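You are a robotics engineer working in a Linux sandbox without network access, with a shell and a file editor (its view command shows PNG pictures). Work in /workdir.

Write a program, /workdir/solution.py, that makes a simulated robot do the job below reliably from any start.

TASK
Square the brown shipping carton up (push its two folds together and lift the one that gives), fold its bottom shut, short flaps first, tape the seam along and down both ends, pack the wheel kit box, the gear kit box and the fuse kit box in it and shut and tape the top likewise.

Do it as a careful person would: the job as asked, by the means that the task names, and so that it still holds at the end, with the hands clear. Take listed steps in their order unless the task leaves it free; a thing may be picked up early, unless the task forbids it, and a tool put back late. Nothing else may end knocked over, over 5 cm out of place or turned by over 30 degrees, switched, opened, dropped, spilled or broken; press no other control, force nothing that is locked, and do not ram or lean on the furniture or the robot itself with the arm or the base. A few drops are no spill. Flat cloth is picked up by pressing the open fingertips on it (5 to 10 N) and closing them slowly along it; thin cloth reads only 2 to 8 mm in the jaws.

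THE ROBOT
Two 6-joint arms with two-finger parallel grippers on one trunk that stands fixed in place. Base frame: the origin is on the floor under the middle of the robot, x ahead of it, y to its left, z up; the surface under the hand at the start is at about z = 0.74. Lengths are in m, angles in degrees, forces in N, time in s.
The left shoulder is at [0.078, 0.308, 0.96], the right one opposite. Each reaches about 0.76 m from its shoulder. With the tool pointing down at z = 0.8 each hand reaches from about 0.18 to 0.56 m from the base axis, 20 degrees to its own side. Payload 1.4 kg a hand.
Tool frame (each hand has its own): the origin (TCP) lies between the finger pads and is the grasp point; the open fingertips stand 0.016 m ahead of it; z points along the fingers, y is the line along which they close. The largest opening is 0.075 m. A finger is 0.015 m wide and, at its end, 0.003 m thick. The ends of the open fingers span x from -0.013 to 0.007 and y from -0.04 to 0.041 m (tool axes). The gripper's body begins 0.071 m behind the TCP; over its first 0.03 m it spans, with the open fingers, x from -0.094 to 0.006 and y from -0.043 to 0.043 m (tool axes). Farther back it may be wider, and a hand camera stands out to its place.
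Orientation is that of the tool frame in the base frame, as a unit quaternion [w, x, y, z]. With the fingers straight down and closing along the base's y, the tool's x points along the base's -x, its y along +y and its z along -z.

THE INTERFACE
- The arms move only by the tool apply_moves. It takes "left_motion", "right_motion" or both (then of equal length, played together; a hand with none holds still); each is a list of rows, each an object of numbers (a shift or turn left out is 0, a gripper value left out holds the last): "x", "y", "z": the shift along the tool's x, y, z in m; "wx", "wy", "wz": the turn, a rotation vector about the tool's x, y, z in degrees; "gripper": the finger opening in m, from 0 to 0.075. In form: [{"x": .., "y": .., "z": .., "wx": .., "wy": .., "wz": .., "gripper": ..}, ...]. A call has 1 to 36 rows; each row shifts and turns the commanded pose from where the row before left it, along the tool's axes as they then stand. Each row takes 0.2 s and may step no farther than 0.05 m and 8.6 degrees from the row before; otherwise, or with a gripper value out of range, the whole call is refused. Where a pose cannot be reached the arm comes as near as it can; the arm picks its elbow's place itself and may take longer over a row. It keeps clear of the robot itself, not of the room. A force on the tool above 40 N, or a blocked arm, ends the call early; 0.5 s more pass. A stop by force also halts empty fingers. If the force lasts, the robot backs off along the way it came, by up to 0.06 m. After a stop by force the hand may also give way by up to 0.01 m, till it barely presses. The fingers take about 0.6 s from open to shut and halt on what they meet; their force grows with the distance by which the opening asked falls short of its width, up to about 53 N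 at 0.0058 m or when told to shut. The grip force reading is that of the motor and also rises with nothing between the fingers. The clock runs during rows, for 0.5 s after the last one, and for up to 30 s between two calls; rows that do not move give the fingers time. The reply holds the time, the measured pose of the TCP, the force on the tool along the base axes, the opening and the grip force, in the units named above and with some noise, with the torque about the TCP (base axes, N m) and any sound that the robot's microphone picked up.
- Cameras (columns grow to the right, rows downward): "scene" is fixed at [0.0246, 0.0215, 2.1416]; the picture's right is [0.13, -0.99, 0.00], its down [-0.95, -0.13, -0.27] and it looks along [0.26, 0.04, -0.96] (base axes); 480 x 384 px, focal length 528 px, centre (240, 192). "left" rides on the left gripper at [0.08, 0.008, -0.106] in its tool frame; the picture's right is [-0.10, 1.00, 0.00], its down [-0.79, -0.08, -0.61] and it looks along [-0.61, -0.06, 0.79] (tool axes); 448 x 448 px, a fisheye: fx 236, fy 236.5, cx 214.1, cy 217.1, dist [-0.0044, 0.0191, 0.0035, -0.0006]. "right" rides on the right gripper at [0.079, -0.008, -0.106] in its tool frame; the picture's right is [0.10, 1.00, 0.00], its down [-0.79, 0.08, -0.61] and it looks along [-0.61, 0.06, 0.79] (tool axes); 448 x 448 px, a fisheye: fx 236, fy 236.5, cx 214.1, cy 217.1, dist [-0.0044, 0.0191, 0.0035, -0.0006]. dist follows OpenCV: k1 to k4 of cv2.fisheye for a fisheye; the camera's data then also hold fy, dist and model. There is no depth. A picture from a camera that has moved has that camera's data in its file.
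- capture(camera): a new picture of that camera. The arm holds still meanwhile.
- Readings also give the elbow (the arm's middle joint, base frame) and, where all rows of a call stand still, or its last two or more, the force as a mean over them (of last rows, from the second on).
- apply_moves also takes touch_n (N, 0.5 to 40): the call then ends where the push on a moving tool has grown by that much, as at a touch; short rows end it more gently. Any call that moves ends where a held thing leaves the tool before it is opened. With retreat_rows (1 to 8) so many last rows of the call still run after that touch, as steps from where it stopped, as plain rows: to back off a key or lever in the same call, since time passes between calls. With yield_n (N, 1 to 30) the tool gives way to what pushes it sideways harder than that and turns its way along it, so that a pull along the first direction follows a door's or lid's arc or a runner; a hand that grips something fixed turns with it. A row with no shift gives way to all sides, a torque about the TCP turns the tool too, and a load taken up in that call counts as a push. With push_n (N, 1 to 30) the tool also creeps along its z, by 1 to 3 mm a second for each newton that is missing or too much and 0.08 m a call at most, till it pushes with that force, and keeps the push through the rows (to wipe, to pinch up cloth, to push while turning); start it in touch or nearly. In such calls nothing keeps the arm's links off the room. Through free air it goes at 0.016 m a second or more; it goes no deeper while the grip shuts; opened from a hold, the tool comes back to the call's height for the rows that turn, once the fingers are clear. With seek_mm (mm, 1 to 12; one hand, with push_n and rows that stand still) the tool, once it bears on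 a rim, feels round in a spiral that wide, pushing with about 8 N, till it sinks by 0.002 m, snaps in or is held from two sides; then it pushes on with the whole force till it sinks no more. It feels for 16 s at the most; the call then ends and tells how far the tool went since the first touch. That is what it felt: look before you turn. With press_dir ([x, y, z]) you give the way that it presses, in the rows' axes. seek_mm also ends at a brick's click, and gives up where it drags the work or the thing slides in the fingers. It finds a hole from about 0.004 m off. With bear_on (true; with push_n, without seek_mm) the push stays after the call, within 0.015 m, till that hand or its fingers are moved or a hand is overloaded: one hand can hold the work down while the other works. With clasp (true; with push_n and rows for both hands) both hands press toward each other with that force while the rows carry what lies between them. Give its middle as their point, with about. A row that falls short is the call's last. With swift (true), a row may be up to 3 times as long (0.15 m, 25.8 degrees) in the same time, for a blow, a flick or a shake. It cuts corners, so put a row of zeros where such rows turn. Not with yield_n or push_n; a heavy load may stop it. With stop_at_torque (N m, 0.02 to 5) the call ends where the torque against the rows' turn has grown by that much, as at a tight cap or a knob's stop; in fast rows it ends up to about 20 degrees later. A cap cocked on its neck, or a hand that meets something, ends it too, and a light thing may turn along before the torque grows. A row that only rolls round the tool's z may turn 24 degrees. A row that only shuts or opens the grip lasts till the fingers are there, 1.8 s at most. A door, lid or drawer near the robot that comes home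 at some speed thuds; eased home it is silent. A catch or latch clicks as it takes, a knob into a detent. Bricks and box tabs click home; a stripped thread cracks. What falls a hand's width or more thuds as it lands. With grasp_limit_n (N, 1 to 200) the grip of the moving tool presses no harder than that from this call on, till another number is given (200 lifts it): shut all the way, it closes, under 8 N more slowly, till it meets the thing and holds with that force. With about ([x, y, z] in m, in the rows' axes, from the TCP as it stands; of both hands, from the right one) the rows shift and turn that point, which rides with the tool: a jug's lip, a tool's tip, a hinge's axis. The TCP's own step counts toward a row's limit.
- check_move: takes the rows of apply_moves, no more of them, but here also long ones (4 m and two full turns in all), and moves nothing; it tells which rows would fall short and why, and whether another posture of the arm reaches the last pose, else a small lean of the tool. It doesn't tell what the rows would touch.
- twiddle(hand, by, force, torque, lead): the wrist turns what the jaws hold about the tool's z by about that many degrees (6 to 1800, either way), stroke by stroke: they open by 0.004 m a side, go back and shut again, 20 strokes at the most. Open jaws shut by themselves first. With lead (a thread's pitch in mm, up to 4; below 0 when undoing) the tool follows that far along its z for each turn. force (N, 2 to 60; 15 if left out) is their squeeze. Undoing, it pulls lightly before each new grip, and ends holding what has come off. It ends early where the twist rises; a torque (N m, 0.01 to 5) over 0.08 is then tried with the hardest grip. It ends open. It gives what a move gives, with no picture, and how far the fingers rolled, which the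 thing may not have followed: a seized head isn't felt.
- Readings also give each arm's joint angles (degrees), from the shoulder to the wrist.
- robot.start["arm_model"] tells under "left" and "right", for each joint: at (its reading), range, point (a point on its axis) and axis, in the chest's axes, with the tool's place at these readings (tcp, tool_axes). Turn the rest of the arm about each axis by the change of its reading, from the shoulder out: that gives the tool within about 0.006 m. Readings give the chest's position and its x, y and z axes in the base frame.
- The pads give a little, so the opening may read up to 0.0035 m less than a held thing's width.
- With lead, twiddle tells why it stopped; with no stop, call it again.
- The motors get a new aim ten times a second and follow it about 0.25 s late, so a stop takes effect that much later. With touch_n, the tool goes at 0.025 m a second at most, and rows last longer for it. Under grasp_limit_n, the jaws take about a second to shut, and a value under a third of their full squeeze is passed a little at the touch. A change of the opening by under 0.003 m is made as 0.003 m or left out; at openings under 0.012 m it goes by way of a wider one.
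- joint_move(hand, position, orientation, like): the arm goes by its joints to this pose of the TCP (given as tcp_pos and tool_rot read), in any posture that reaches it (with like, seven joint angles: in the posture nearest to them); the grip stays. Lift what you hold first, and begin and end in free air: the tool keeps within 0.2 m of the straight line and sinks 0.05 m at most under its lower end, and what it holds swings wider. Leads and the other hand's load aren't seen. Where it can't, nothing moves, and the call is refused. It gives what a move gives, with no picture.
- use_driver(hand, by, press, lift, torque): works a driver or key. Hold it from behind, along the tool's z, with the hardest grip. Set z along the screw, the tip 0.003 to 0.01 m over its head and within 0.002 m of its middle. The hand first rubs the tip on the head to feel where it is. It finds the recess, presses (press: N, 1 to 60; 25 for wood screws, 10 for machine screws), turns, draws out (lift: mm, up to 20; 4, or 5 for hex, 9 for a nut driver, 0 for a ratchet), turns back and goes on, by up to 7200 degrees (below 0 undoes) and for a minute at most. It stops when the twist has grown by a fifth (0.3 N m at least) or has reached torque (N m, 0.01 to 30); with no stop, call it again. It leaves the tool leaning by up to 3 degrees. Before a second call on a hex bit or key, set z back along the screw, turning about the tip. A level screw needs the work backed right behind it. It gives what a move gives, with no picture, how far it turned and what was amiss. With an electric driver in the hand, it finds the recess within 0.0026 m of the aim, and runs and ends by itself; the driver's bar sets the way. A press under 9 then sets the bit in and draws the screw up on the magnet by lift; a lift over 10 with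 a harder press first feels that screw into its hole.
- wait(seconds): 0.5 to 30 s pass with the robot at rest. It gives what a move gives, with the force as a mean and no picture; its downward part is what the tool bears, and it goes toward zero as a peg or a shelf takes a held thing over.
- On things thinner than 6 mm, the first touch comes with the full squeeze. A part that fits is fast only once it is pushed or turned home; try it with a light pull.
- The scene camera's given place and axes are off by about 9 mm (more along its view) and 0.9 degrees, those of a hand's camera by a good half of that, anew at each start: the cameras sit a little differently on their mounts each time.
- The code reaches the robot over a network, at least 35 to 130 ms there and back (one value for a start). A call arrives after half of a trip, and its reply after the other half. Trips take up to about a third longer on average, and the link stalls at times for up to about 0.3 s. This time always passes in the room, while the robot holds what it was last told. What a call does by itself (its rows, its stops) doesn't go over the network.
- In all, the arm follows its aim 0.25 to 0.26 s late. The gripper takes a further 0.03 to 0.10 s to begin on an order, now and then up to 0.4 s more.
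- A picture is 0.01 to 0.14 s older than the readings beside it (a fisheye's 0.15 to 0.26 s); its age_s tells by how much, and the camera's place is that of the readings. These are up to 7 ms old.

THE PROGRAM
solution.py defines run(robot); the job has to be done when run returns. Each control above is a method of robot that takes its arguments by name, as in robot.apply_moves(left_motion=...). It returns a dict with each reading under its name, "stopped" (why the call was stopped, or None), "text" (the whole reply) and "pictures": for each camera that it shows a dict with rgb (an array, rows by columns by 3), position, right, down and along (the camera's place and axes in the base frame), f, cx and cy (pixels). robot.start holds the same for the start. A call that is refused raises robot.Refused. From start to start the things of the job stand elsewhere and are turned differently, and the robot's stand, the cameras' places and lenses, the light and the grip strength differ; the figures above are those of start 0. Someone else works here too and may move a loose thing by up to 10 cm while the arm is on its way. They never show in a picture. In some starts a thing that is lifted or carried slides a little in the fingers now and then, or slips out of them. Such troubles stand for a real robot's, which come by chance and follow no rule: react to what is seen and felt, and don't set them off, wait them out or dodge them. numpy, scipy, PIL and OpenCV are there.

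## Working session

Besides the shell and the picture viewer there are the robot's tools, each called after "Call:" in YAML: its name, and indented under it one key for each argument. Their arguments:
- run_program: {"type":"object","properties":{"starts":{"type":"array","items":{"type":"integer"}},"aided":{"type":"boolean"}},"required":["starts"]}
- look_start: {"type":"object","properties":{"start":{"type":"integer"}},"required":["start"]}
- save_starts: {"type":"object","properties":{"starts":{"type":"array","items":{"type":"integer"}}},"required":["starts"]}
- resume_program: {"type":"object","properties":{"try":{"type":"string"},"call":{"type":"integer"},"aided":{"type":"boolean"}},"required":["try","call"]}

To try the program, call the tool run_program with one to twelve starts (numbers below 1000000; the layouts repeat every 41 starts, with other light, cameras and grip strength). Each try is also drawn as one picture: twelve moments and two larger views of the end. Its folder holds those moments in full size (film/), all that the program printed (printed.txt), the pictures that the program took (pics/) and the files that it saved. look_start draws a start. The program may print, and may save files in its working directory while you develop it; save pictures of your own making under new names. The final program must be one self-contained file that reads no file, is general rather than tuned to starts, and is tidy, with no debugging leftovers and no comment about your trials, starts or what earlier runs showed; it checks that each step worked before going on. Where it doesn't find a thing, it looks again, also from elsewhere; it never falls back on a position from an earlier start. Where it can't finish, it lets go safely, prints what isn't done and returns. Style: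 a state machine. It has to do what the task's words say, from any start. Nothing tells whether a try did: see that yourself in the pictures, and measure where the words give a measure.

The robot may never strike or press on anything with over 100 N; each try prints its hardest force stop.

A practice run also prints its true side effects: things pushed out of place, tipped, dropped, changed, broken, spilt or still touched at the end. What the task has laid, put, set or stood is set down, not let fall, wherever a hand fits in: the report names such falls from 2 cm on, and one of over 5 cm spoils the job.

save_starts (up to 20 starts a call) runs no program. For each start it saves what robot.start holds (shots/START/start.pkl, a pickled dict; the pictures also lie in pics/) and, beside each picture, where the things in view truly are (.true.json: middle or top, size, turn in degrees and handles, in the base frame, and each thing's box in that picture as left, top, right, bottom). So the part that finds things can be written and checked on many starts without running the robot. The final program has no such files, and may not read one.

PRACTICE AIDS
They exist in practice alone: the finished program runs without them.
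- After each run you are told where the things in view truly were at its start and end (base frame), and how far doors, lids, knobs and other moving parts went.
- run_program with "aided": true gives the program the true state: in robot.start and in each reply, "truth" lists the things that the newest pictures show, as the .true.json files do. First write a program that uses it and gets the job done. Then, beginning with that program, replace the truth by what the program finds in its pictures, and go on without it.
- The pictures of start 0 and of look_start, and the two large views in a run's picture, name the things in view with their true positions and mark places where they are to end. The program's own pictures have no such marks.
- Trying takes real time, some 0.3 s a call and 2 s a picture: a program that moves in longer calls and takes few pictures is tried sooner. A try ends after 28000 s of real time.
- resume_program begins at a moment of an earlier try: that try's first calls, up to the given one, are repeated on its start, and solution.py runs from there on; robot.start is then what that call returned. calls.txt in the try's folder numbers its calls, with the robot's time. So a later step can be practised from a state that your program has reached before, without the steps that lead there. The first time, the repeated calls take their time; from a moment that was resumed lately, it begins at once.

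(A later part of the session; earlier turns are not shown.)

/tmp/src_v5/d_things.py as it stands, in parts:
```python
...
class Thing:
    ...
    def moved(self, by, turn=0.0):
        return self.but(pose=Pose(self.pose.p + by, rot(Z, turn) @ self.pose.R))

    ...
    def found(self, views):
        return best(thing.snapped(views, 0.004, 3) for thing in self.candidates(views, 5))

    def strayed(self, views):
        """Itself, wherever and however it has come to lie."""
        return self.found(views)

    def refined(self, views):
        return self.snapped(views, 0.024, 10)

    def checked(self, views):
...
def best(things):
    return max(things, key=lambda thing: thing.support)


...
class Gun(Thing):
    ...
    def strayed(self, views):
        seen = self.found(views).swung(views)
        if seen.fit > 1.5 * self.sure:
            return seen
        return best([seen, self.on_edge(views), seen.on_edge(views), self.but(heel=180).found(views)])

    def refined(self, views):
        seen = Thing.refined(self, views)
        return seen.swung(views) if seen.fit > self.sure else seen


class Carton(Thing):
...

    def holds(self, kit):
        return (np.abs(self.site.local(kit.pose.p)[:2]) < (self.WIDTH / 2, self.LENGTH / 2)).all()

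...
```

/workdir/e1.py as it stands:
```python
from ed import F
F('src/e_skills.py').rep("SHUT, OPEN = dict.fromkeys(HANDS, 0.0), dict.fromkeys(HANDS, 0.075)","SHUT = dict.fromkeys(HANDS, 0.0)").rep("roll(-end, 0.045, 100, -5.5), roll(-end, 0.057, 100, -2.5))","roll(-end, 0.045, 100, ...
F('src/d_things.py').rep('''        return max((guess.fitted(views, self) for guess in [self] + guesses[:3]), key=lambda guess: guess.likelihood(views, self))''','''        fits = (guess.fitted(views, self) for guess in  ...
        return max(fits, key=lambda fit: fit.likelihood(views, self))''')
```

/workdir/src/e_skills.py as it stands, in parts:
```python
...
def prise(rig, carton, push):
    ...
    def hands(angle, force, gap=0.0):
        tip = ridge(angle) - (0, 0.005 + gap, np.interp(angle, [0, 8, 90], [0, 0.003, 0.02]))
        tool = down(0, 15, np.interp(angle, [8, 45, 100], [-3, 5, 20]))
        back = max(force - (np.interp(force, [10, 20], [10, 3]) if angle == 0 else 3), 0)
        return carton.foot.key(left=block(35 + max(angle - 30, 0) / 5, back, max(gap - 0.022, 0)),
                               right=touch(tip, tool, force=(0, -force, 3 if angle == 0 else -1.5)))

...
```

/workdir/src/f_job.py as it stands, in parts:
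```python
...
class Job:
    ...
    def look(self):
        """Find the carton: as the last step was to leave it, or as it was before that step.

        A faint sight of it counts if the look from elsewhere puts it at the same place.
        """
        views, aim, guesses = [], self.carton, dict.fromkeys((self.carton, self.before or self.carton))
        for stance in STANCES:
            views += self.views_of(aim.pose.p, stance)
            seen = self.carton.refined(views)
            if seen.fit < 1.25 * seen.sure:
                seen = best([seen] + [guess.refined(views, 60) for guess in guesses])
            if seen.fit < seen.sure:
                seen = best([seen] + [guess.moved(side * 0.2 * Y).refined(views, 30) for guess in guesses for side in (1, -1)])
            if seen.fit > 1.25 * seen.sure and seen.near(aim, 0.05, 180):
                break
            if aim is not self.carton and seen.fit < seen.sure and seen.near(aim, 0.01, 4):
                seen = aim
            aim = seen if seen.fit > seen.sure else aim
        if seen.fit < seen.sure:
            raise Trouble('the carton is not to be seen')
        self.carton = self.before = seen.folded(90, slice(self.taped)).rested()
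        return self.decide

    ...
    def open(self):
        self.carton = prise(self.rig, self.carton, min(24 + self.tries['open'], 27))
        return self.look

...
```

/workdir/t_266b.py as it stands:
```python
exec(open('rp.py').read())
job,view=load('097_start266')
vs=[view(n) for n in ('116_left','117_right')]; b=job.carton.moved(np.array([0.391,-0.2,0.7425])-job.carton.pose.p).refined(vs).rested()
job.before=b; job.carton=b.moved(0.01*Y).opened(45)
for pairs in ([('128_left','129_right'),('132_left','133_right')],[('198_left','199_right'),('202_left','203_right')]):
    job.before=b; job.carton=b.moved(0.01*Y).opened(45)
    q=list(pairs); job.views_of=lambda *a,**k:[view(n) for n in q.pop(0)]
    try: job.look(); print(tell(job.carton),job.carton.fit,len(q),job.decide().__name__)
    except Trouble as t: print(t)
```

```bash
cd /workdir && export OMP_NUM_THREADS=1; python - <<'E'
def sub(f,a,b):
    s=open(f).read(); assert s.count(a)==1,(f,a); open(f,'w').write(s.replace(a,b))
sub('src/e_skills.py','np.interp(force, [10, 20], [10, 3])','np.interp(force, [14, 23], [14, 3])')
sub('src/f_job.py','''[guess.moved(side * 0.2 * Y).refined(views, 30) for guess in guesses for side in (1, -1)])''','''[guess.strayed(views) for guess in guesses])''')
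sub('src/d_things.py','''    def holds(self, kit):
''','''    def strayed(self, views):
        if self.spread < 10:
            return self.found(views)
        return best(self.moved(side * 0.2 * Y).refined(views, 30) for side in (1, -1))

    def holds(self, kit):
''')
E
(timeout 200 python t_266b.py > /tmp/t266b.txt 2>&1 &) ; ./mk.sh "dict(stop=\"state=='look'\", peek='prise:(19|21)')" runs/099_start266/ck_39.pkl,runs/101_start266/ck_58.pkl,runs/101_start266/ck_77.pkl
```

```text
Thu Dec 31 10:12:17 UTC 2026
```

Call:
resume_program:
  try: "099_start266"
  call: 39
  aided: true

```text
start 266: the program ran to its end; ended at 97 s after 10 calls; force stops 0; side effects: none; picture: runs/102_start266/film.png
truly, at the start (base frame, m): brown shipping carton middle [0.486, -0.192, 0.742], turned -89.0 degrees; wheel kit box middle [0.475, 0.185, 0.765], turned -90.0 degrees; brown shipping carton inside top [0.441, -0.193, 0.818], turned -89.0 degrees; gear kit box middle [0.567, 0.185, 0.768], turned -90.0 degrees; fuse kit box middle [0.387, 0.185, 0.762], turned -90.0 degrees; oak board middle [0.4, 0.44, 0.865], turned -90.0 degrees; battery lead middle [0.494, 0.623, 0.854], turned -90.0 degrees; battery lead middle [0.53, 0.623, 0.854], turned -90.0 degrees; sanding block middle [0.56, 0.4, 0.865], turned -90.0 degrees; brown shipping carton left bottom flap middle [0.4, -0.159, 0.748], turned to 0.0 degrees (shut 90.0, open 0.0); brown shipping carton front bottom flap middle [0.397, -0.194, 0.742], turned to 0.0 degrees (shut 90.0, open 0.0); brown shipping carton back bottom flap middle [0.401, -0.344, 0.751], turned to 0.0 degrees (shut 90.0, open 0.0); brown shipping carton left wall middle [0.485, -0.157, 0.748], turned to 2.0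 degrees (shut 90.0, open 0.0); wax tin middle [0.7, 0.39, 0.862], turned -90.0 degrees; heat gun switch middle [0.71, 0.58, 0.9], turned to -7.0 degrees (shut -7.0, open 7.0); brown shipping carton back wall middle [0.49, -0.342, 0.751], turned to 178.0 degrees (shut 90.0, open 0.0)
truly, at the end (base frame, m): brown shipping carton middle [0.414, -0.124, 0.742], turned -91.0 degrees; wheel kit box middle [0.475, 0.185, 0.765], turned -90.0 degrees; brown shipping carton inside top [0.369, -0.123, 0.818], turned -91.0 degrees; gear kit box middle [0.567, 0.185, 0.768], turned -90.0 degrees; fuse kit box middle [0.387, 0.185, 0.762], turned -90.0 degrees; brown shipping carton left wall middle [0.415, -0.068, 0.795], turned to 41.8 degrees (shut 90.0, open 0.0); order board middle [0.475, 0.185, 0.744], turned -90.0 degrees; brown shipping carton left bottom flap middle [0.33, -0.067, 0.795], turned to 0.0 degrees (shut 90.0, open 0.0); brown shipping carton left top flap middle [0.5, -0.07, 0.795], turned to 0.0 degrees (shut 90.0, open 0.0); brown shipping carton right wall middle [0.41, -0.291, 0.792], turned to 41.8 degrees (shut 90.0, open 0.0); brown shipping carton right bottom flap middle [0.325, -0.289, 0.792], turned to -0.0 degrees (shut 90.0, open 0.0); brown shipping carton back wall middle [0.412, -0.235, 0.846], turned to 138.2 degrees (shut 90.0, open 0.0); brown shipping carton right top flap middle [0.495, -0.293, 0.792], turned to -0.0 degrees (shut 90.0, open 0.0); brown shipping carton back bottom flap middle [0.323, -0.234, 0.846], turned to 0.0 degrees (shut 90.0, open 0.0); brown shipping carton back top flap middle [0.5, -0.237, 0.846], turned to 0.0 degrees (shut 90.0, open 0.0); brown shipping carton front bottom flap middle [0.325, -0.122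, 0.742], turned to 0.0 degrees (shut 90.0, open 0.0)
truly, parts that move: brown shipping carton left bottom flap turns from 90 (shut) to 0 (open) degrees: 0 at the start, 0 to 0 on the way, 0 at the end; brown shipping carton front bottom flap turns from 90 (shut) to 0 (open) degrees: 0 at the start, 0 to 0 on the way, 0 at the end; brown shipping carton back bottom flap turns from 90 (shut) to 0 (open) degrees: 0 at the start, 0 to 0 on the way, 0 at the end; brown shipping carton left wall turns from 90 (shut) to 0 (open) degrees: 2 at the start, 2 to 104.1 on the way, 41.8 at the end; heat gun switch turns from -7 (shut) to 7 (open) degrees: -7 at the start, -7 to -7 on the way, -7 at the end; brown shipping carton back wall turns from 90 (shut) to 0 (open) degrees: 178 at the start, 75.9 to 178 on the way, 138.2 at the end; brown shipping carton left top flap turns from 90 (shut) to 0 (open) degrees: 0 at the start, 0 to 0 on the way, 0 at the end; brown shipping carton front top flap turns from 90 (shut) to 0 (open) degrees: 0 at the start, 0 to 0.1 on the way, 0.1 at the end
```

```bash
cd /workdir; cat /tmp/t266b.txt; grep -v "views_of\|tumble:" $(ls -d runs/1*_start266 | tail -1)/log.txt | cut -c1-130
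```

```text
[0.384 -0.071 0.742] y82 t0 sp2 -- 0.2257496034039898 0 lay
[0.384 -0.070 0.742] y82 t0 sp2 -- 0.22224098198503622 0 lay
== open #39 t70
  . #40 prise:16 l p[0.391 -0.001 0.775] e[-8 7 -11] er[2 2 -1] F[5 -2 -4] ff[0 0 0] g0
  . #40 prise:16 r p[0.389 -0.403 0.780] e[-9 6 -6] er[0 1 0] F[1 1 2] ff[0 0 0] g0
  . #41 prise:17 l p[0.395 -0.004 0.736] e[-4 3 0] er[1 1 0] F[-4 11 6] ff[0 7 6] g0
  . #41 prise:17 r p[0.400 -0.386 0.738] e[2 1 2] er[-1 0 0] F[-1 -17 11] ff[0 -17 3] g0
  . #42 prise:19 l p[0.394 0.001 0.733] e[-5 8 -3] er[3 1 1] F[-3 27 3] ff[0 22 6] g0
  . #42 prise:19 r p[0.401 -0.388 0.746] e[3 -1 -1] er[-2 0 0] F[-2 -26 -2] ff[0 -25 -2] g0
   peek prise:19 [0.413 -0.196 0.747] y89 t0 sp5 --
  . #44 prise:20 l p[0.391 -0.005 0.734] e[-7 2 -2] er[2 1 0] F[0 14 8] ff[0 17 6] g0
  . #44 prise:20 r p[0.399 -0.379 0.773] e[1 3 0] er[-1 0 0] F[0 -15 -1] ff[0 -20 -2] g0
  . #45 prise:21 l p[0.393 -0.007 0.737] e[-5 0 1] er[0 1 0] F[0 1 10] ff[0 0 6] g0
  . #45 prise:21 r p[0.404 -0.328 0.848] e[6 -5 2] er[-1 -1 0] F[-1 -5 -2] ff[0 -3 -2] g0
   peek prise:21 [0.414 -0.170 0.798] y89 t0 sp51 --
  . #47 prise:24 l p[0.393 -0.007 0.736] e[-5 0 0] er[0 1 0] F[-1 1 10] ff[0 0 6] g0
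  . #47 prise:24 r p[0.400 -0.202 0.870] e[2 9 6] er[2 -1 1] F[0 -2 4] ff[0 -3 -2] g0
  . #48 prise:25 l p[0.395 -0.007 0.739] e[-4 -8 3] er[-2 1 -1] F[0 -1 3] ff[0 0 6] g0
  . #48 prise:25 r p[0.403 -0.399 0.810] e[5 -2 6] er[-1 -1 0] F[-4 2 1] ff[0 0 -2] g0
  . #49 prise:28 l p[0.400 0.056 0.774] e[1 1 -2] er[1 0 1] F[4 -4 -2] ff[0 0 0] g0
  . #49 prise:28 r p[0.402 -0.396 0.891] e[4 1 -1] er[0 0 0] F[0 1 -3] ff[0 0 0] g0
== end #49 t97
```

Call:
resume_program:
  try: "101_start266"
  call: 77
  aided: true

```text
start 266: the program ran to its end; ended at 178 s after 10 calls; force stops 1, the hardest at 40 N; side effects: none; picture: runs/103_start266/film.png
truly, at the start (base frame, m): brown shipping carton middle [0.486, -0.192, 0.742], turned -89.0 degrees; wheel kit box middle [0.475, 0.185, 0.765], turned -90.0 degrees; brown shipping carton inside top [0.441, -0.193, 0.818], turned -89.0 degrees; gear kit box middle [0.567, 0.185, 0.768], turned -90.0 degrees; fuse kit box middle [0.387, 0.185, 0.762], turned -90.0 degrees; oak board middle [0.4, 0.44, 0.865], turned -90.0 degrees; battery lead middle [0.494, 0.623, 0.854], turned -90.0 degrees; battery lead middle [0.53, 0.623, 0.854], turned -90.0 degrees; sanding block middle [0.56, 0.4, 0.865], turned -90.0 degrees; brown shipping carton left bottom flap middle [0.4, -0.159, 0.748], turned to 0.0 degrees (shut 90.0, open 0.0); brown shipping carton front bottom flap middle [0.397, -0.194, 0.742], turned to 0.0 degrees (shut 90.0, open 0.0); brown shipping carton back bottom flap middle [0.401, -0.344, 0.751], turned to 0.0 degrees (shut 90.0, open 0.0); brown shipping carton left wall middle [0.485, -0.157, 0.748], turned to 2.0 degrees (shut 90.0, open 0.0); wax tin middle [0.7, 0.39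, 0.862], turned -90.0 degrees; heat gun switch middle [0.71, 0.58, 0.9], turned to -7.0 degrees (shut -7.0, open 7.0); brown shipping carton back wall middle [0.49, -0.342, 0.751], turned to 178.0 degrees (shut 90.0, open 0.0)
truly, at the end (base frame, m): brown shipping carton middle [0.413, -0.12, 0.742], turned -92.0 degrees; wheel kit box middle [0.475, 0.185, 0.765], turned -90.0 degrees; brown shipping carton inside top [0.369, -0.118, 0.818], turned -92.0 degrees; gear kit box middle [0.567, 0.185, 0.768], turned -90.0 degrees; fuse kit box middle [0.387, 0.185, 0.762], turned -90.0 degrees; brown shipping carton left wall middle [0.415, -0.065, 0.795], turned to 41.3 degrees (shut 90.0, open 0.0); order board middle [0.475, 0.185, 0.744], turned -90.0 degrees; brown shipping carton left bottom flap middle [0.33, -0.062, 0.795], turned to 0.0 degrees (shut 90.0, open 0.0); brown shipping carton left top flap middle [0.5, -0.067, 0.795], turned to 0.0 degrees (shut 90.0, open 0.0); brown shipping carton right wall middle [0.409, -0.287, 0.792], turned to 41.3 degrees (shut 90.0, open 0.0); brown shipping carton right bottom flap middle [0.324, -0.285, 0.792], turned to 0.0 degrees (shut 90.0, open 0.0); brown shipping carton back wall middle [0.41, -0.232, 0.845], turned to 138.7 degrees (shut 90.0, open 0.0); brown shipping carton right top flap middle [0.493, -0.29, 0.792], turned to 0.0 degrees (shut 90.0, open 0.0); brown shipping carton back bottom flap middle [0.321, -0.23, 0.844], turned to 0.1 degrees (shut 90.0, open 0.0); brown shipping carton front bottom flap middle [0.325, -0.117, 0.742], turned to 0.1 degrees (shut 90.0, open 0.0); brown shipping carton back top flap middle [0.499, -0.235, 0.844], turned to 0.1 degrees (shut 90.0, open 0.0)
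truly, parts that move: brown shipping carton left bottom flap turns from 90 (shut) to 0 (open) degrees: 0 at the start, 0 to 0 on the way, 0 at the end; brown shipping carton front bottom flap turns from 90 (shut) to 0 (open) degrees: 0 at the start, 0 to 0.1 on the way, 0.1 at the end; brown shipping carton back bottom flap turns from 90 (shut) to 0 (open) degrees: 0 at the start, 0 to 0.1 on the way, 0.1 at the end; brown shipping carton left wall turns from 90 (shut) to 0 (open) degrees: 2 at the start, 2 to 103.4 on the way, 41.3 at the end; heat gun switch turns from -7 (shut) to 7 (open) degrees: -7 at the start, -7 to -7 on the way, -7 at the end; brown shipping carton back wall turns from 90 (shut) to 0 (open) degrees: 178 at the start, 76.6 to 178 on the way, 138.7 at the end; brown shipping carton left top flap turns from 90 (shut) to 0 (open) degrees: 0 at the start, 0 to 0 on the way, 0 at the end; brown shipping carton front top flap turns from 90 (shut) to 0 (open) degrees: 0 at the start, 0 to 0.1 on the way, 0.1 at the end
```

```bash
cd /workdir && export OMP_NUM_THREADS=1; grep "prise:1[79]\|peek" $(ls -d runs/1*_start266 | tail -1)/log.txt | cut -c1-130; python - <<'E'
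def sub(f,a,b):
    s=open(f).read(); assert s.count(a)==1,(f,a); open(f,'w').write(s.replace(a,b))
sub('src/f_job.py','''            if seen.fit < seen.sure:
                seen = best([seen] + [guess.strayed''','''            if seen.fit < 1.25 * seen.sure:
                seen = best([seen] + [guess.strayed''')
E
(timeout 200 python t_266b.py > /tmp/t266b.txt 2>&1 &); cat t_254.py | head -20
```

```text
  . #79 prise:17 l p[0.393 0.000 0.736] e[-5 5 0] er[1 1 0] F[-6 12 4] ff[0 7 6] g0
  . #79 prise:17 r p[0.397 -0.382 0.738] e[2 3 2] er[0 -1 0] F[-1 -19 11] ff[0 -17 3] g0
  . #80 prise:19 l p[0.392 0.005 0.732] e[-5 10 -4] er[3 1 1] F[-5 29 3] ff[0 24 6] g0
  . #80 prise:19 r p[0.397 -0.385 0.752] e[2 0 4] er[-2 0 0] F[-2 -27 -2] ff[0 -27 -2] g0
   peek prise:19 [0.410 -0.191 0.749] y88 t0 sp7 --
   peek prise:21 [0.412 -0.167 0.798] y88 t0 sp49 --
exec(open('rp.py').read()); exec(open('geo3.py').read())
job,view=load('094_start254'); rig=job.rig
c=job.carton.opened(90).tipped(90).tipped(90).tipped(90).sealed(1).placed(job.place('pack'),90).rested()
c=c.refined([view('342_left'),view('343_right')]).folded(90,slice(1)).rested()
def look(names,stance):
    rig.robot.queue=list(names); return job.views_of(c.pose.p,stance)
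rig.move(PARK,**TRAVEL)
for names,k in ((('377_left','378_right'),0),(('380_left','381_right'),1),(('385_left','386_right'),0),(('388_left','389_right'),1),(('392_left','393_right'),0),(('395_left','396_right'),1),(('399_left','400_right'),0)):
    V=look(names,STANCES[k]); s=c.refined(V)
    Q={h:inverse(h,rig.goal(h))[0] for h in HANDS}
    print(names,tell(s)[:36],round(s.fit,2),[float(round(s.rated([v]).fit,2)) for v in V],'lag',[f0(v.q+rig.arms[v.hand].errors[:6]-Q[v.hand]) for v in V],'gap %.0f'%(1000*apart(*(arm_pts(h,Q[h],0.075) for h in HANDS))))
```

Call:
resume_program:
  try: "101_start266"
  call: 58
  aided: true

```text
start 266: the program ran to its end; ended at 138 s after 10 calls; force stops 1, the hardest at 40 N; side effects: none; picture: runs/104_start266/film.png
truly, at the start (base frame, m): brown shipping carton middle [0.486, -0.192, 0.742], turned -89.0 degrees; wheel kit box middle [0.475, 0.185, 0.765], turned -90.0 degrees; brown shipping carton inside top [0.441, -0.193, 0.818], turned -89.0 degrees; gear kit box middle [0.567, 0.185, 0.768], turned -90.0 degrees; fuse kit box middle [0.387, 0.185, 0.762], turned -90.0 degrees; oak board middle [0.4, 0.44, 0.865], turned -90.0 degrees; battery lead middle [0.494, 0.623, 0.854], turned -90.0 degrees; battery lead middle [0.53, 0.623, 0.854], turned -90.0 degrees; sanding block middle [0.56, 0.4, 0.865], turned -90.0 degrees; brown shipping carton left bottom flap middle [0.4, -0.159, 0.748], turned to 0.0 degrees (shut 90.0, open 0.0); brown shipping carton front bottom flap middle [0.397, -0.194, 0.742], turned to 0.0 degrees (shut 90.0, open 0.0); brown shipping carton back bottom flap middle [0.401, -0.344, 0.751], turned to 0.0 degrees (shut 90.0, open 0.0); brown shipping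 carton left wall middle [0.485, -0.157, 0.748], turned to 2.0 degrees (shut 90.0, open 0.0); wax tin middle [0.7, 0.39, 0.862], turned -90.0 degrees; heat gun switch middle [0.71, 0.58, 0.9], turned to -7.0 degrees (shut -7.0, open 7.0); brown shipping carton back wall middle [0.49, -0.342, 0.751], turned to 178.0 degrees (shut 90.0, open 0.0)
truly, at the end (base frame, m): brown shipping carton middle [0.41, -0.116, 0.742], turned -88.0 degrees; wheel kit box middle [0.475, 0.185, 0.765], turned -90.0 degrees; brown shipping carton inside top [0.365, -0.117, 0.818], turned -88.0 degrees; gear kit box middle [0.567, 0.185, 0.768], turned -90.0 degrees; fuse kit box middle [0.387, 0.185, 0.762], turned -90.0 degrees; brown shipping carton left wall middle [0.408, -0.061, 0.794], turned to 40.6 degrees (shut 90.0, open 0.0); order board middle [0.475, 0.185, 0.744], turned -90.0 degrees; brown shipping carton left bottom flap middle [0.323, -0.064, 0.794], turned to 0.0 degrees (shut 90.0, open 0.0); brown shipping carton left top flap middle [0.493, -0.058, 0.794], turned to 0.0 degrees (shut 90.0, open 0.0); brown shipping carton right wall middle [0.416, -0.284, 0.791], turned to 40.6 degrees (shut 90.0, open 0.0); brown shipping carton back wall middle [0.414, -0.229, 0.843], turned to 139.4 degrees (shut 90.0, open 0.0); brown shipping carton right bottom flap middle [0.331, -0.287, 0.791], turned to -0.0 degrees (shut 90.0, open 0.0); brown shipping carton right top flap middle [0.501, -0.281, 0.791], turned to -0.0 degrees (shut 90.0, open 0.0); brown shipping carton back bottom flap middle [0.325, -0.232, 0.843], turned to 0.0 degrees (shut 90.0, open 0.0); brown shipping carton back top flap middle [0.503, -0.226, 0.843], turned to 0.0 degrees (shut 90.0, open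 0.0); brown shipping carton front bottom flap middle [0.321, -0.119, 0.742], turned to 0.1 degrees (shut 90.0, open 0.0)
truly, parts that move: brown shipping carton left bottom flap turns from 90 (shut) to 0 (open) degrees: 0 at the start, 0 to 0 on the way, 0 at the end; brown shipping carton front bottom flap turns from 90 (shut) to 0 (open) degrees: 0 at the start, 0 to 0.1 on the way, 0.1 at the end; brown shipping carton back bottom flap turns from 90 (shut) to 0 (open) degrees: 0 at the start, 0 to 0 on the way, 0 at the end; brown shipping carton left wall turns from 90 (shut) to 0 (open) degrees: 2 at the start, 2 to 102.3 on the way, 40.6 at the end; heat gun switch turns from -7 (shut) to 7 (open) degrees: -7 at the start, -7 to -7 on the way, -7 at the end; brown shipping carton back wall turns from 90 (shut) to 0 (open) degrees: 178 at the start, 77.7 to 178 on the way, 139.4 at the end; brown shipping carton left top flap turns from 90 (shut) to 0 (open) degrees: 0 at the start, 0 to 0 on the way, 0 at the end; brown shipping carton front top flap turns from 90 (shut) to 0 (open) degrees: 0 at the start, 0 to 0.1 on the way, 0.1 at the end
```

```bash
cd /workdir && cp finals/v6.py solution.py; cat /tmp/t266b.txt; grep "prise:1[79]\|peek" $(ls -d runs/1*_start266 | tail -1)/log.txt | cut -c1-130
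```

```text
[0.386 -0.054 0.742] y82 t0 sp2 -- 0.41910208795820453 0 lay
[0.386 -0.054 0.742] y82 t0 sp2 -- 0.4149277328130213 0 lay
  . #60 prise:17 l p[0.383 0.003 0.736] e[-5 5 0] er[1 1 0] F[-5 12 6] ff[0 7 6] g0
  . #60 prise:17 r p[0.414 -0.378 0.738] e[3 3 2] er[0 -1 0] F[-1 -18 10] ff[1 -17 3] g0
  . #61 prise:19 l p[0.381 0.009 0.732] e[-6 11 -4] er[3 1 0] F[-7 29 4] ff[-1 23 6] g0
  . #61 prise:19 r p[0.415 -0.380 0.749] e[4 0 2] er[-1 0 0] F[0 -26 -2] ff[2 -26 -2] g0
   peek prise:19 [0.413 -0.188 0.748] y92 t0 sp6 --
   peek prise:21 [0.413 -0.161 0.799] y92 t0 sp51 --
```

```bash
cd /workdir && cat src/?_*.py > solution.py && cp solution.py finals/v7.py && diff finals/v6.py finals/v7.py; python -c "exec(open('solution.py').read())"; ls -d runs/*start2[89][0-9] 2>/dev/null
```

```text
878a879,883
>     def strayed(self, views):
>         if self.spread < 10:
>             return self.found(views)
>         return best(self.moved(side * 0.2 * Y).refined(views, 30) for side in (1, -1))
> 
978c983,986
<     """Push the two folds together and lift the right one. If they come no nearer, the carton is laid down again."""
---
>     """Push the two folds together and lift the right one. If they come no nearer, the carton is laid down again.
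> 
>     The push has hardly any leverage on flat creases, so it is kept up for a while with the fold barely lifted.
>     """
982c990
<         back = max(force - (np.interp(force, [10, 20], [10, 3]) if angle == 0 else 3), 0)
---
>         back = max(force - (np.interp(force, [14, 23], [14, 3]) if angle == 0 else 3), 0)
993c1001,1002
<     rig.move(*(hands(0, force) for force in range(18, push + 1)), hands(8, push), hands(16, 0.8 * push), step=0.005)
---
>     rig.move(*(hands(0, force) for force in range(18, push + 1)), hands(5, push), step=0.005, rest=4)
>     rig.move(hands(8, push), hands(16, 0.8 * push), step=0.005)
1512c1521
<         views, aim = [], self.carton
---
>         views, aim, guesses = [], self.carton, dict.fromkeys((self.carton, self.before or self.carton))
1517,1519c1526,1528
<                 seen = best([seen] + [guess.refined(views, 60) for guess in (self.carton, self.before) if guess])
<             if seen.fit < seen.sure:
<                 seen = best([seen] + [self.carton.moved(side * 0.2 * Y).refined(views, 30) for side in (1, -1)])
---
>                 seen = best([seen] + [guess.refined(views, 60) for guess in guesses])
>             if seen.fit < 1.25 * seen.sure:
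>                 seen = best([seen] + [guess.strayed(views) for guess in guesses])
```

Call:
run_program:
  starts: [280,281,282,283,284,285,286,287,288,289,290,291]

```text
start 280: the program ran to its end; ended at 1139 s after 515 calls; force stops 0; side effects: none; picture: runs/105_start280/film.png
truly, at the start (base frame, m): brown shipping carton middle [0.484, -0.206, 0.742], turned -67.0 degrees; wheel kit box middle [0.525, 0.135, 0.765], turned -90.0 degrees; brown shipping carton inside top [0.443, -0.224, 0.818], turned -67.0 degrees; gear kit box middle [0.617, 0.135, 0.768], turned -90.0 degrees; fuse kit box middle [0.437, 0.135, 0.762], turned -90.0 degrees; oak board middle [0.45, 0.39, 0.865], turned -90.0 degrees; brown shipping carton left bottom flap middle [0.392, -0.208, 0.748], turned to 0.0 degrees (shut 90.0, open 0.0); brown shipping carton front bottom flap middle [0.403, -0.242, 0.742], turned to 0.0 degrees (shut 90.0, open 0.0); brown shipping carton left wall middle [0.47, -0.174, 0.748], turned to 2.0 degrees (shut 90.0, open 0.0); brown shipping carton back bottom flap middle [0.462, -0.379, 0.751], turned to 0.0 degrees (shut 90.0, open 0.0); battery lead middle [0.544, 0.573, 0.854], turned -90.0 degrees; brown shipping carton back wall middle [0.544, -0.344, 0.751], turned to 178.0 degrees (shut 90.0, open 0.0); brown shipping carton left top flap middle [0.548, -0.14, 0.748], turned to 0.0 degrees (shut 90.0, open 0.0); brown shipping carton front top flap middle [0.566, -0.171, 0.742], turned to 0.0 degrees (shut 90.0, open 0.0); sanding block middle [0.61, 0.35, 0.865], turned -90.0 degrees; battery lead middle [0.58, 0.573, 0.854], turned -90.0 degrees
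truly, at the end (base frame, m): brown shipping carton middle [0.511, -0.093, 0.792], turned -49.0 degrees; brown shipping carton left top flap middle [0.405, -0.087, 0.839], turned to 90.0 degrees (shut 90.0, open 0.0); brown shipping carton back top flap middle [0.424, -0.169, 0.843], turned to 90.3 degrees (shut 90.0, open 0.0); brown shipping carton front top flap middle [0.482, -0.118, 0.843], turned to 90.3 degrees (shut 90.0, open 0.0); brown shipping carton left wall middle [0.38, -0.059, 0.792], turned to 89.3 degrees (shut 90.0, open 0.0); brown shipping carton right top flap middle [0.5, -0.199, 0.839], turned to 90.0 degrees (shut 90.0, open 0.0); brown shipping carton back wall middle [0.395, -0.194, 0.792], turned to 90.7 degrees (shut 90.0, open 0.0); brown shipping carton right wall middle [0.525, -0.228, 0.792], turned to 89.3 degrees (shut 90.0, open 0.0); order board middle [0.525, 0.135, 0.744], turned -90.0 degrees
truly, parts that move: brown shipping carton left bottom flap turns from 90 (shut) to 0 (open) degrees: 0 at the start, 0 to 162.8 on the way, 89.7 at the end; brown shipping carton front bottom flap turns from 90 (shut) to 0 (open) degrees: 0 at the start, -1.7 to 90.5 on the way, 90 at the end; brown shipping carton left wall turns from 90 (shut) to 0 (open) degrees: 2 at the start, 2 to 135 on the way, 89.3 at the end; brown shipping carton back bottom flap turns from 90 (shut) to 0 (open) degrees: 0 at the start, -3.2 to 90.5 on the way, 90 at the end; brown shipping carton back wall turns from 90 (shut) to 0 (open) degrees: 178 at the start, 45 to 178 on the way, 90.7 at the end; brown shipping carton left top flap turns from 90 (shut) to 0 (open) degrees: 0 at the start, 0 to 146.2 on the way, 90 at the end; brown shipping carton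 front top flap turns from 90 (shut) to 0 (open) degrees: 0 at the start, -0.4 to 90.3 on the way, 90.3 at the end; brown shipping carton back top flap turns from 90 (shut) to 0 (open) degrees: 0 at the start, -1.6 to 90.3 on the way, 90.3 at the end

start 281: the program ran to its end; ended at 1094 s after 500 calls; force stops 0; side effects: none; picture: runs/105_start281/film.png
truly, at the start (base frame, m): brown shipping carton middle [0.377, -0.129, 0.742], turned -81.0 degrees; wheel kit box middle [0.425, 0.235, 0.765], turned -90.0 degrees; brown shipping carton inside top [0.333, -0.136, 0.818], turned -81.0 degrees; gear kit box middle [0.517, 0.235, 0.768], turned -90.0 degrees; fuse kit box middle [0.337, 0.235, 0.762], turned -90.0 degrees; oak board middle [0.35, 0.49, 0.865], turned -90.0 degrees; brown shipping carton left bottom flap middle [0.288, -0.107, 0.748], turned to 0.0 degrees (shut 90.0, open 0.0); brown shipping carton front bottom flap middle [0.29, -0.143, 0.742], turned to 0.0 degrees (shut 90.0, open 0.0); brown shipping carton left wall middle [0.372, -0.094, 0.748], turned to 2.0 degrees (shut 90.0, open 0.0); sanding block middle [0.51, 0.45, 0.865], turned -90.0 degrees; brown shipping carton back bottom flap middle [0.313, -0.291, 0.751], turned to 0.0 degrees (shut 90.0, open 0.0); brown shipping carton left top flap middle [0.456, -0.081, 0.748], turned to 0.0 degrees (shut 90.0, open 0.0); brown shipping carton back wall middle [0.401, -0.277, 0.751], turned to 178.0 degrees (shut 90.0, open 0.0); battery lead middle [0.444, 0.673, 0.854], turned -90.0 degrees; brown shipping carton front top flap middle [0.465, -0.115, 0.742], turned to 0.0 degrees (shut 90.0, open 0.0); battery lead middle [0.48, 0.673, 0.854],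 turned -90.0 degrees
truly, at the end (base frame, m): brown shipping carton middle [0.497, -0.106, 0.792], turned -50.0 degrees; brown shipping carton left top flap middle [0.392, -0.1, 0.839], turned to 90.2 degrees (shut 90.0, open 0.0); brown shipping carton back top flap middle [0.41, -0.182, 0.843], turned to 90.3 degrees (shut 90.0, open 0.0); brown shipping carton front top flap middle [0.468, -0.131, 0.843], turned to 90.3 degrees (shut 90.0, open 0.0); brown shipping carton left wall middle [0.367, -0.071, 0.792], turned to 89.3 degrees (shut 90.0, open 0.0); brown shipping carton right top flap middle [0.486, -0.213, 0.839], turned to 90.0 degrees (shut 90.0, open 0.0); brown shipping carton back wall middle [0.381, -0.206, 0.792], turned to 90.7 degrees (shut 90.0, open 0.0); brown shipping carton right wall middle [0.511, -0.242, 0.792], turned to 89.3 degrees (shut 90.0, open 0.0); red tape gun middle [0.411, -0.465, 0.769], turned 9.0 degrees; carton leaflet middle [0.701, 0.041, 0.873], turned -92.0 degrees; order board middle [0.425, 0.235, 0.744], turned -90.0 degrees
truly, parts that move: brown shipping carton left bottom flap turns from 90 (shut) to 0 (open) degrees: 0 at the start, 0 to 162.8 on the way, 89.7 at the end; brown shipping carton front bottom flap turns from 90 (shut) to 0 (open) degrees: 0 at the start, -1.6 to 90.5 on the way, 90 at the end; brown shipping carton left wall turns from 90 (shut) to 0 (open) degrees: 2 at the start, 2 to 135 on the way, 89.3 at the end; brown shipping carton back bottom flap turns from 90 (shut) to 0 (open) degrees: 0 at the start, -4.2 to 90.5 on the way, 90 at the end; brown shipping carton left top flap turns from 90 (shut) to 0 (open) degrees: 0 at the start, 0 to 146.3 on the way, 90.2 at the end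; brown shipping carton back wall turns from 90 (shut) to 0 (open) degrees: 178 at the start, 45 to 178 on the way, 90.7 at the end; brown shipping carton front top flap turns from 90 (shut) to 0 (open) degrees: 0 at the start, -2 to 90.3 on the way, 90.3 at the end; brown shipping carton back top flap turns from 90 (shut) to 0 (open) degrees: 0 at the start, -1.3 to 90.3 on the way, 90.3 at the end

start 282: the program ran to its end; ended at 1131 s after 492 calls; force stops 0; side effects: none; picture: runs/105_start282/film.png
truly, at the start (base frame, m): brown shipping carton middle [0.454, -0.232, 0.742], turned -84.0 degrees; wheel kit box middle [0.475, 0.135, 0.765], turned -90.0 degrees; brown shipping carton inside top [0.409, -0.237, 0.818], turned -84.0 degrees; gear kit box middle [0.567, 0.135, 0.768], turned -90.0 degrees; fuse kit box middle [0.387, 0.135, 0.762], turned -90.0 degrees; oak board middle [0.4, 0.39, 0.865], turned -90.0 degrees; battery lead middle [0.494, 0.573, 0.854], turned -90.0 degrees; battery lead middle [0.53, 0.573, 0.854], turned -90.0 degrees; sanding block middle [0.56, 0.35, 0.865], turned -90.0 degrees; brown shipping carton left bottom flap middle [0.366, -0.207, 0.748], turned to 0.0 degrees (shut 90.0, open 0.0); brown shipping carton front bottom flap middle [0.365, -0.242, 0.742], turned to 0.0 degrees (shut 90.0, open 0.0); brown shipping carton left wall middle [0.45, -0.198, 0.748], turned to 2.0 degrees (shut 90.0, open 0.0); brown shipping carton back bottom flap middle [0.381, -0.391, 0.751], turned to 0.0 degrees (shut 90.0, open 0.0); brown shipping carton back wall middle [0.47, -0.382, 0.751], turned to 178.0 degrees (shut 90.0, open 0.0); brown shipping carton left top flap middle [0.535, -0.189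, 0.748], turned to 0.0 degrees (shut 90.0, open 0.0); brown shipping carton front top flap middle [0.542, -0.223, 0.742], turned to 0.0 degrees (shut 90.0, open 0.0)
truly, at the end (base frame, m): brown shipping carton middle [0.507, -0.102, 0.792], turned -49.0 degrees; brown shipping carton left top flap middle [0.401, -0.097, 0.839], turned to 90.0 degrees (shut 90.0, open 0.0); brown shipping carton back top flap middle [0.42, -0.179, 0.843], turned to 90.3 degrees (shut 90.0, open 0.0); brown shipping carton front top flap middle [0.478, -0.127, 0.843], turned to 90.3 degrees (shut 90.0, open 0.0); brown shipping carton right top flap middle [0.497, -0.209, 0.839], turned to 90.0 degrees (shut 90.0, open 0.0); brown shipping carton left wall middle [0.376, -0.068, 0.792], turned to 89.2 degrees (shut 90.0, open 0.0); brown shipping carton back wall middle [0.392, -0.204, 0.792], turned to 90.8 degrees (shut 90.0, open 0.0); brown shipping carton right wall middle [0.522, -0.238, 0.792], turned to 89.2 degrees (shut 90.0, open 0.0); order board middle [0.475, 0.135, 0.744], turned -90.0 degrees; carton leaflet middle [0.733, 0.006, 0.873], turned -92.0 degrees
truly, parts that move: brown shipping carton left bottom flap turns from 90 (shut) to 0 (open) degrees: 0 at the start, 0 to 162.4 on the way, 89.7 at the end; brown shipping carton front bottom flap turns from 90 (shut) to 0 (open) degrees: 0 at the start, -1.5 to 90.5 on the way, 90 at the end; brown shipping carton left wall turns from 90 (shut) to 0 (open) degrees: 2 at the start, 2 to 135 on the way, 89.2 at the end; brown shipping carton back bottom flap turns from 90 (shut) to 0 (open) degrees: 0 at the start, -2.2 to 90.5 on the way, 90 at the end; brown shipping carton back wall turns from 90 (shut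) to 0 (open) degrees: 178 at the start, 45 to 178 on the way, 90.8 at the end; brown shipping carton left top flap turns from 90 (shut) to 0 (open) degrees: 0 at the start, 0 to 146.2 on the way, 90 at the end; brown shipping carton front top flap turns from 90 (shut) to 0 (open) degrees: 0 at the start, -0.9 to 90.3 on the way, 90.3 at the end; brown shipping carton back top flap turns from 90 (shut) to 0 (open) degrees: 0 at the start, -1.6 to 90.3 on the way, 90.3 at the end

start 283: the program ran to its end; ended at 1172 s after 513 calls; force stops 0; side effects: none; picture: runs/105_start283/film.png
truly, at the start (base frame, m): brown shipping carton middle [0.517, -0.184, 0.742], turned -99.0 degrees; wheel kit box middle [0.475, 0.185, 0.765], turned -90.0 degrees; brown shipping carton inside top [0.473, -0.177, 0.818], turned -99.0 degrees; gear kit box middle [0.567, 0.185, 0.768], turned -90.0 degrees; fuse kit box middle [0.387, 0.185, 0.762], turned -90.0 degrees; oak board middle [0.4, 0.44, 0.865], turned -90.0 degrees; brown shipping carton back bottom flap middle [0.405, -0.318, 0.751], turned to 0.0 degrees (shut 90.0, open 0.0); brown shipping carton front bottom flap middle [0.429, -0.17, 0.742], turned to 0.0 degrees (shut 90.0, open 0.0); brown shipping carton left bottom flap middle [0.439, -0.136, 0.748], turned to 0.0 degrees (shut 90.0, open 0.0); brown shipping carton right bottom flap middle [0.403, -0.353, 0.744], turned to -0.0 degrees (shut 90.0, open 0.0); brown shipping carton back wall middle [0.492, -0.332, 0.751], turned to 178.0 degrees (shut 90.0, open 0.0); brown shipping carton left wall middle [0.522, -0.15, 0.748], turned to 2.0 degrees (shut 90.0, open 0.0); battery lead middle [0.494, 0.623, 0.854], turned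 -90.0 degrees; brown shipping carton back top flap middle [0.58, -0.347, 0.751], turned to 0.0 degrees (shut 90.0, open 0.0); sanding block middle [0.56, 0.4, 0.865], turned -90.0 degrees; brown shipping carton front top flap middle [0.604, -0.199, 0.742], turned to 0.0 degrees (shut 90.0, open 0.0)
truly, at the end (base frame, m): brown shipping carton middle [0.507, -0.091, 0.792], turned -47.0 degrees; brown shipping carton left top flap middle [0.401, -0.091, 0.839], turned to 90.0 degrees (shut 90.0, open 0.0); brown shipping carton back top flap middle [0.424, -0.172, 0.843], turned to 90.3 degrees (shut 90.0, open 0.0); brown shipping carton front top flap middle [0.479, -0.117, 0.843], turned to 90.3 degrees (shut 90.0, open 0.0); brown shipping carton left wall middle [0.375, -0.063, 0.792], turned to 89.2 degrees (shut 90.0, open 0.0); brown shipping carton right top flap middle [0.502, -0.198, 0.839], turned to 90.0 degrees (shut 90.0, open 0.0); brown shipping carton back wall middle [0.396, -0.198, 0.792], turned to 90.8 degrees (shut 90.0, open 0.0); brown shipping carton right wall middle [0.529, -0.226, 0.792], turned to 89.2 degrees (shut 90.0, open 0.0); order board middle [0.475, 0.185, 0.744], turned -90.0 degrees; carton leaflet middle [0.756, 0.048, 0.873], turned -90.0 degrees
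truly, parts that move: brown shipping carton back bottom flap turns from 90 (shut) to 0 (open) degrees: 0 at the start, -2.7 to 90.6 on the way, 90 at the end; brown shipping carton front bottom flap turns from 90 (shut) to 0 (open) degrees: 0 at the start, -1.5 to 90.5 on the way, 90 at the end; brown shipping carton left bottom flap turns from 90 (shut) to 0 (open) degrees: 0 at the start, 0 to 162.3 on the way, 89.7 at the end; brown shipping carton right bottom flap turns from 90 (shut) to 0 (open) degrees: -0 at the start, -0 to 161.8 on the way, 89.7 at the end; brown shipping carton back wall turns from 90 (shut) to 0 (open) degrees: 178 at the start, 45 to 178 on the way, 90.8 at the end; brown shipping carton left wall turns from 90 (shut) to 0 (open) degrees: 2 at the start, 2 to 135 on the way, 89.2 at the end; brown shipping carton back top flap turns from 90 (shut) to 0 (open) degrees: 0 at the start, -1.5 to 90.3 on the way, 90.3 at the end; brown shipping carton front top flap turns from 90 (shut) to 0 (open) degrees: 0 at the start, -0.5 to 90.3 on the way, 90.3 at the end

start 284: the program ran to its end; ended at 1114 s after 506 calls; force stops 0; side effects: none; picture: runs/105_start284/film.png
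truly, at the start (base frame, m): brown shipping carton middle [0.493, -0.099, 0.742], turned -86.0 degrees; wheel kit box middle [0.475, 0.235, 0.765], turned -90.0 degrees; brown shipping carton inside top [0.448, -0.103, 0.818], turned -86.0 degrees; gear kit box middle [0.567, 0.235, 0.768], turned -90.0 degrees; fuse kit box middle [0.387, 0.235, 0.762], turned -90.0 degrees; oak board middle [0.4, 0.49, 0.865], turned -90.0 degrees; brown shipping carton left bottom flap middle [0.405, -0.071, 0.748], turned to 0.0 degrees (shut 90.0, open 0.0); brown shipping carton front bottom flap middle [0.404, -0.106, 0.742], turned to 0.0 degrees (shut 90.0, open 0.0); brown shipping carton left wall middle [0.49, -0.064, 0.748], turned to 2.0 degrees (shut 90.0, open 0.0); brown shipping carton back bottom flap middle [0.416, -0.256, 0.751], turned to 0.0 degrees (shut 90.0, open 0.0); sanding block middle [0.56, 0.45, 0.865], turned -90.0 degrees; brown shipping carton back wall middle [0.504, -0.249, 0.751], turned to 178.0 degrees (shut 90.0, open 0.0); battery lead middle [0.494, 0.673, 0.854], turned -90.0 degrees; brown shipping carton left top flap middle [0.575, -0.058, 0.748], turned to 0.0 degrees (shut 90.0, open 0.0); brown shipping carton front top flap middle [0.581, -0.093, 0.742], turned to 0.0 degrees (shut 90.0, open 0.0); battery lead middle [0.53, 0.673, 0.854], turned -90.0 degrees
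truly, at the end (base frame, m): brown shipping carton middle [0.499, -0.089, 0.792], turned -49.0 degrees; brown shipping carton left top flap middle [0.394, -0.083, 0.839], turned to 90.0 degrees (shut 90.0, open 0.0); brown shipping carton back top flap middle [0.412, -0.165, 0.843], turned to 90.3 degrees (shut 90.0, open 0.0); brown shipping carton front top flap middle [0.47, -0.114, 0.843], turned to 90.3 degrees (shut 90.0, open 0.0); brown shipping carton right top flap middle [0.489, -0.196, 0.839], turned to 90.0 degrees (shut 90.0, open 0.0); brown shipping carton left wall middle [0.368, -0.055, 0.792], turned to 89.2 degrees (shut 90.0, open 0.0); brown shipping carton back wall middle [0.383, -0.19, 0.792], turned to 90.8 degrees (shut 90.0, open 0.0); brown shipping carton right wall middle [0.514, -0.225, 0.792], turned to 89.2 degrees (shut 90.0, open 0.0); order board middle [0.475, 0.235, 0.744], turned -90.0 degrees; red tape gun middle [0.492, -0.475, 0.769], turned 17.0 degrees; carton leaflet middle [0.738, 0.085, 0.873], turned -92.0 degrees
truly, parts that move: brown shipping carton left bottom flap turns from 90 (shut) to 0 (open) degrees: 0 at the start, 0 to 162.9 on the way, 89.7 at the end; brown shipping carton front bottom flap turns from 90 (shut) to 0 (open) degrees: 0 at the start, -0.3 to 90.5 on the way, 90 at the end; brown shipping carton left wall turns from 90 (shut) to 0 (open) degrees: 2 at the start, 2 to 135 on the way, 89.2 at the end; brown shipping carton back bottom flap turns from 90 (shut) to 0 (open) degrees: 0 at the start, -2.4 to 90.5 on the way, 90 at the end; brown shipping carton back wall turns from 90 (shut) to 0 (open) degrees: 178 at the start, 45 to 178 on the way, 90.8 at the end; brown shipping carton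 left top flap turns from 90 (shut) to 0 (open) degrees: 0 at the start, 0 to 146.2 on the way, 90 at the end; brown shipping carton front top flap turns from 90 (shut) to 0 (open) degrees: 0 at the start, -2 to 90.3 on the way, 90.3 at the end; brown shipping carton back top flap turns from 90 (shut) to 0 (open) degrees: 0 at the start, -1.5 to 90.3 on the way, 90.3 at the end

start 285: the program ran to its end; ended at 1151 s after 535 calls; force stops 0; side effects: none; picture: runs/105_start285/film.png
truly, at the start (base frame, m): brown shipping carton middle [0.375, -0.06, 0.742], turned -90.0 degrees; wheel kit box middle [0.375, 0.285, 0.765], turned -90.0 degrees; brown shipping carton inside top [0.33, -0.06, 0.818], turned -90.0 degrees; gear kit box middle [0.467, 0.285, 0.768], turned -90.0 degrees; fuse kit box middle [0.287, 0.285, 0.762], turned -90.0 degrees; brown shipping carton left bottom flap middle [0.29, -0.025, 0.748], turned to 0.0 degrees (shut 90.0, open 0.0); brown shipping carton front bottom flap middle [0.286, -0.06, 0.742], turned to 0.0 degrees (shut 90.0, open 0.0); order board middle [0.375, 0.285, 0.744], turned -90.0 degrees; brown shipping carton left wall middle [0.375, -0.025, 0.748], turned to 2.0 degrees (shut 90.0, open 0.0); brown shipping carton back bottom flap middle [0.286, -0.21, 0.751], turned to 0.0 degrees (shut 90.0, open 0.0); brown shipping carton back wall middle [0.375, -0.21, 0.751], turned to 178.0 degrees (shut 90.0, open 0.0); brown shipping carton left top flap middle [0.46, -0.025, 0.748], turned to 0.0 degrees (shut 90.0, open 0.0); brown shipping carton front top flap middle [0.464, -0.06, 0.742], turned to 0.0 degrees (shut 90.0, open 0.0); brown shipping carton back top flap middle [0.464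, -0.21, 0.751], turned to 0.0 degrees (shut 90.0, open 0.0); sanding block middle [0.46, 0.5, 0.865], turned -90.0 degrees; oak board middle [0.3, 0.54, 0.865], turned -90.0 degrees
truly, at the end (base frame, m): brown shipping carton middle [0.498, -0.089, 0.792], turned -47.0 degrees; brown shipping carton left top flap middle [0.392, -0.089, 0.839], turned to 90.3 degrees (shut 90.0, open 0.0); brown shipping carton back top flap middle [0.414, -0.169, 0.843], turned to 90.3 degrees (shut 90.0, open 0.0); brown shipping carton front top flap middle [0.47, -0.116, 0.843], turned to 90.3 degrees (shut 90.0, open 0.0); brown shipping carton left wall middle [0.365, -0.061, 0.792], turned to 89.4 degrees (shut 90.0, open 0.0); brown shipping carton right top flap middle [0.492, -0.196, 0.839], turned to 90.1 degrees (shut 90.0, open 0.0); brown shipping carton back wall middle [0.387, -0.196, 0.792], turned to 90.6 degrees (shut 90.0, open 0.0); brown shipping carton right wall middle [0.519, -0.224, 0.792], turned to 89.4 degrees (shut 90.0, open 0.0); red tape gun middle [0.371, -0.428, 0.769], turned 8.0 degrees; carton leaflet middle [0.66, 0.13, 0.873], turned -90.0 degrees; order board middle [0.375, 0.285, 0.744], turned -90.0 degrees
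truly, parts that move: brown shipping carton left bottom flap turns from 90 (shut) to 0 (open) degrees: 0 at the start, 0 to 162.3 on the way, 89.7 at the end; brown shipping carton front bottom flap turns from 90 (shut) to 0 (open) degrees: 0 at the start, 0 to 90.5 on the way, 90 at the end; brown shipping carton left wall turns from 90 (shut) to 0 (open) degrees: 2 at the start, 2 to 135 on the way, 89.4 at the end; brown shipping carton back bottom flap turns from 90 (shut) to 0 (open) degrees: 0 at the start, 0 to 90.6 on the way, 90 at the end; brown shipping carton back wall turns from 90 (shut) to 0 (open) degrees: 178 at the start, 45 to 178 on the way, 90.6 at the end; brown shipping carton left top flap turns from 90 (shut) to 0 (open) degrees: 0 at the start, 0 to 146.2 on the way, 90.3 at the end; brown shipping carton front top flap turns from 90 (shut) to 0 (open) degrees: 0 at the start, -1 to 90.4 on the way, 90.3 at the end; brown shipping carton back top flap turns from 90 (shut) to 0 (open) degrees: 0 at the start, -2.2 to 90.3 on the way, 90.3 at the end

start 286: the program ran to its end; ended at 1127 s after 508 calls; force stops 0; side effects: none; picture: runs/105_start286/film.png
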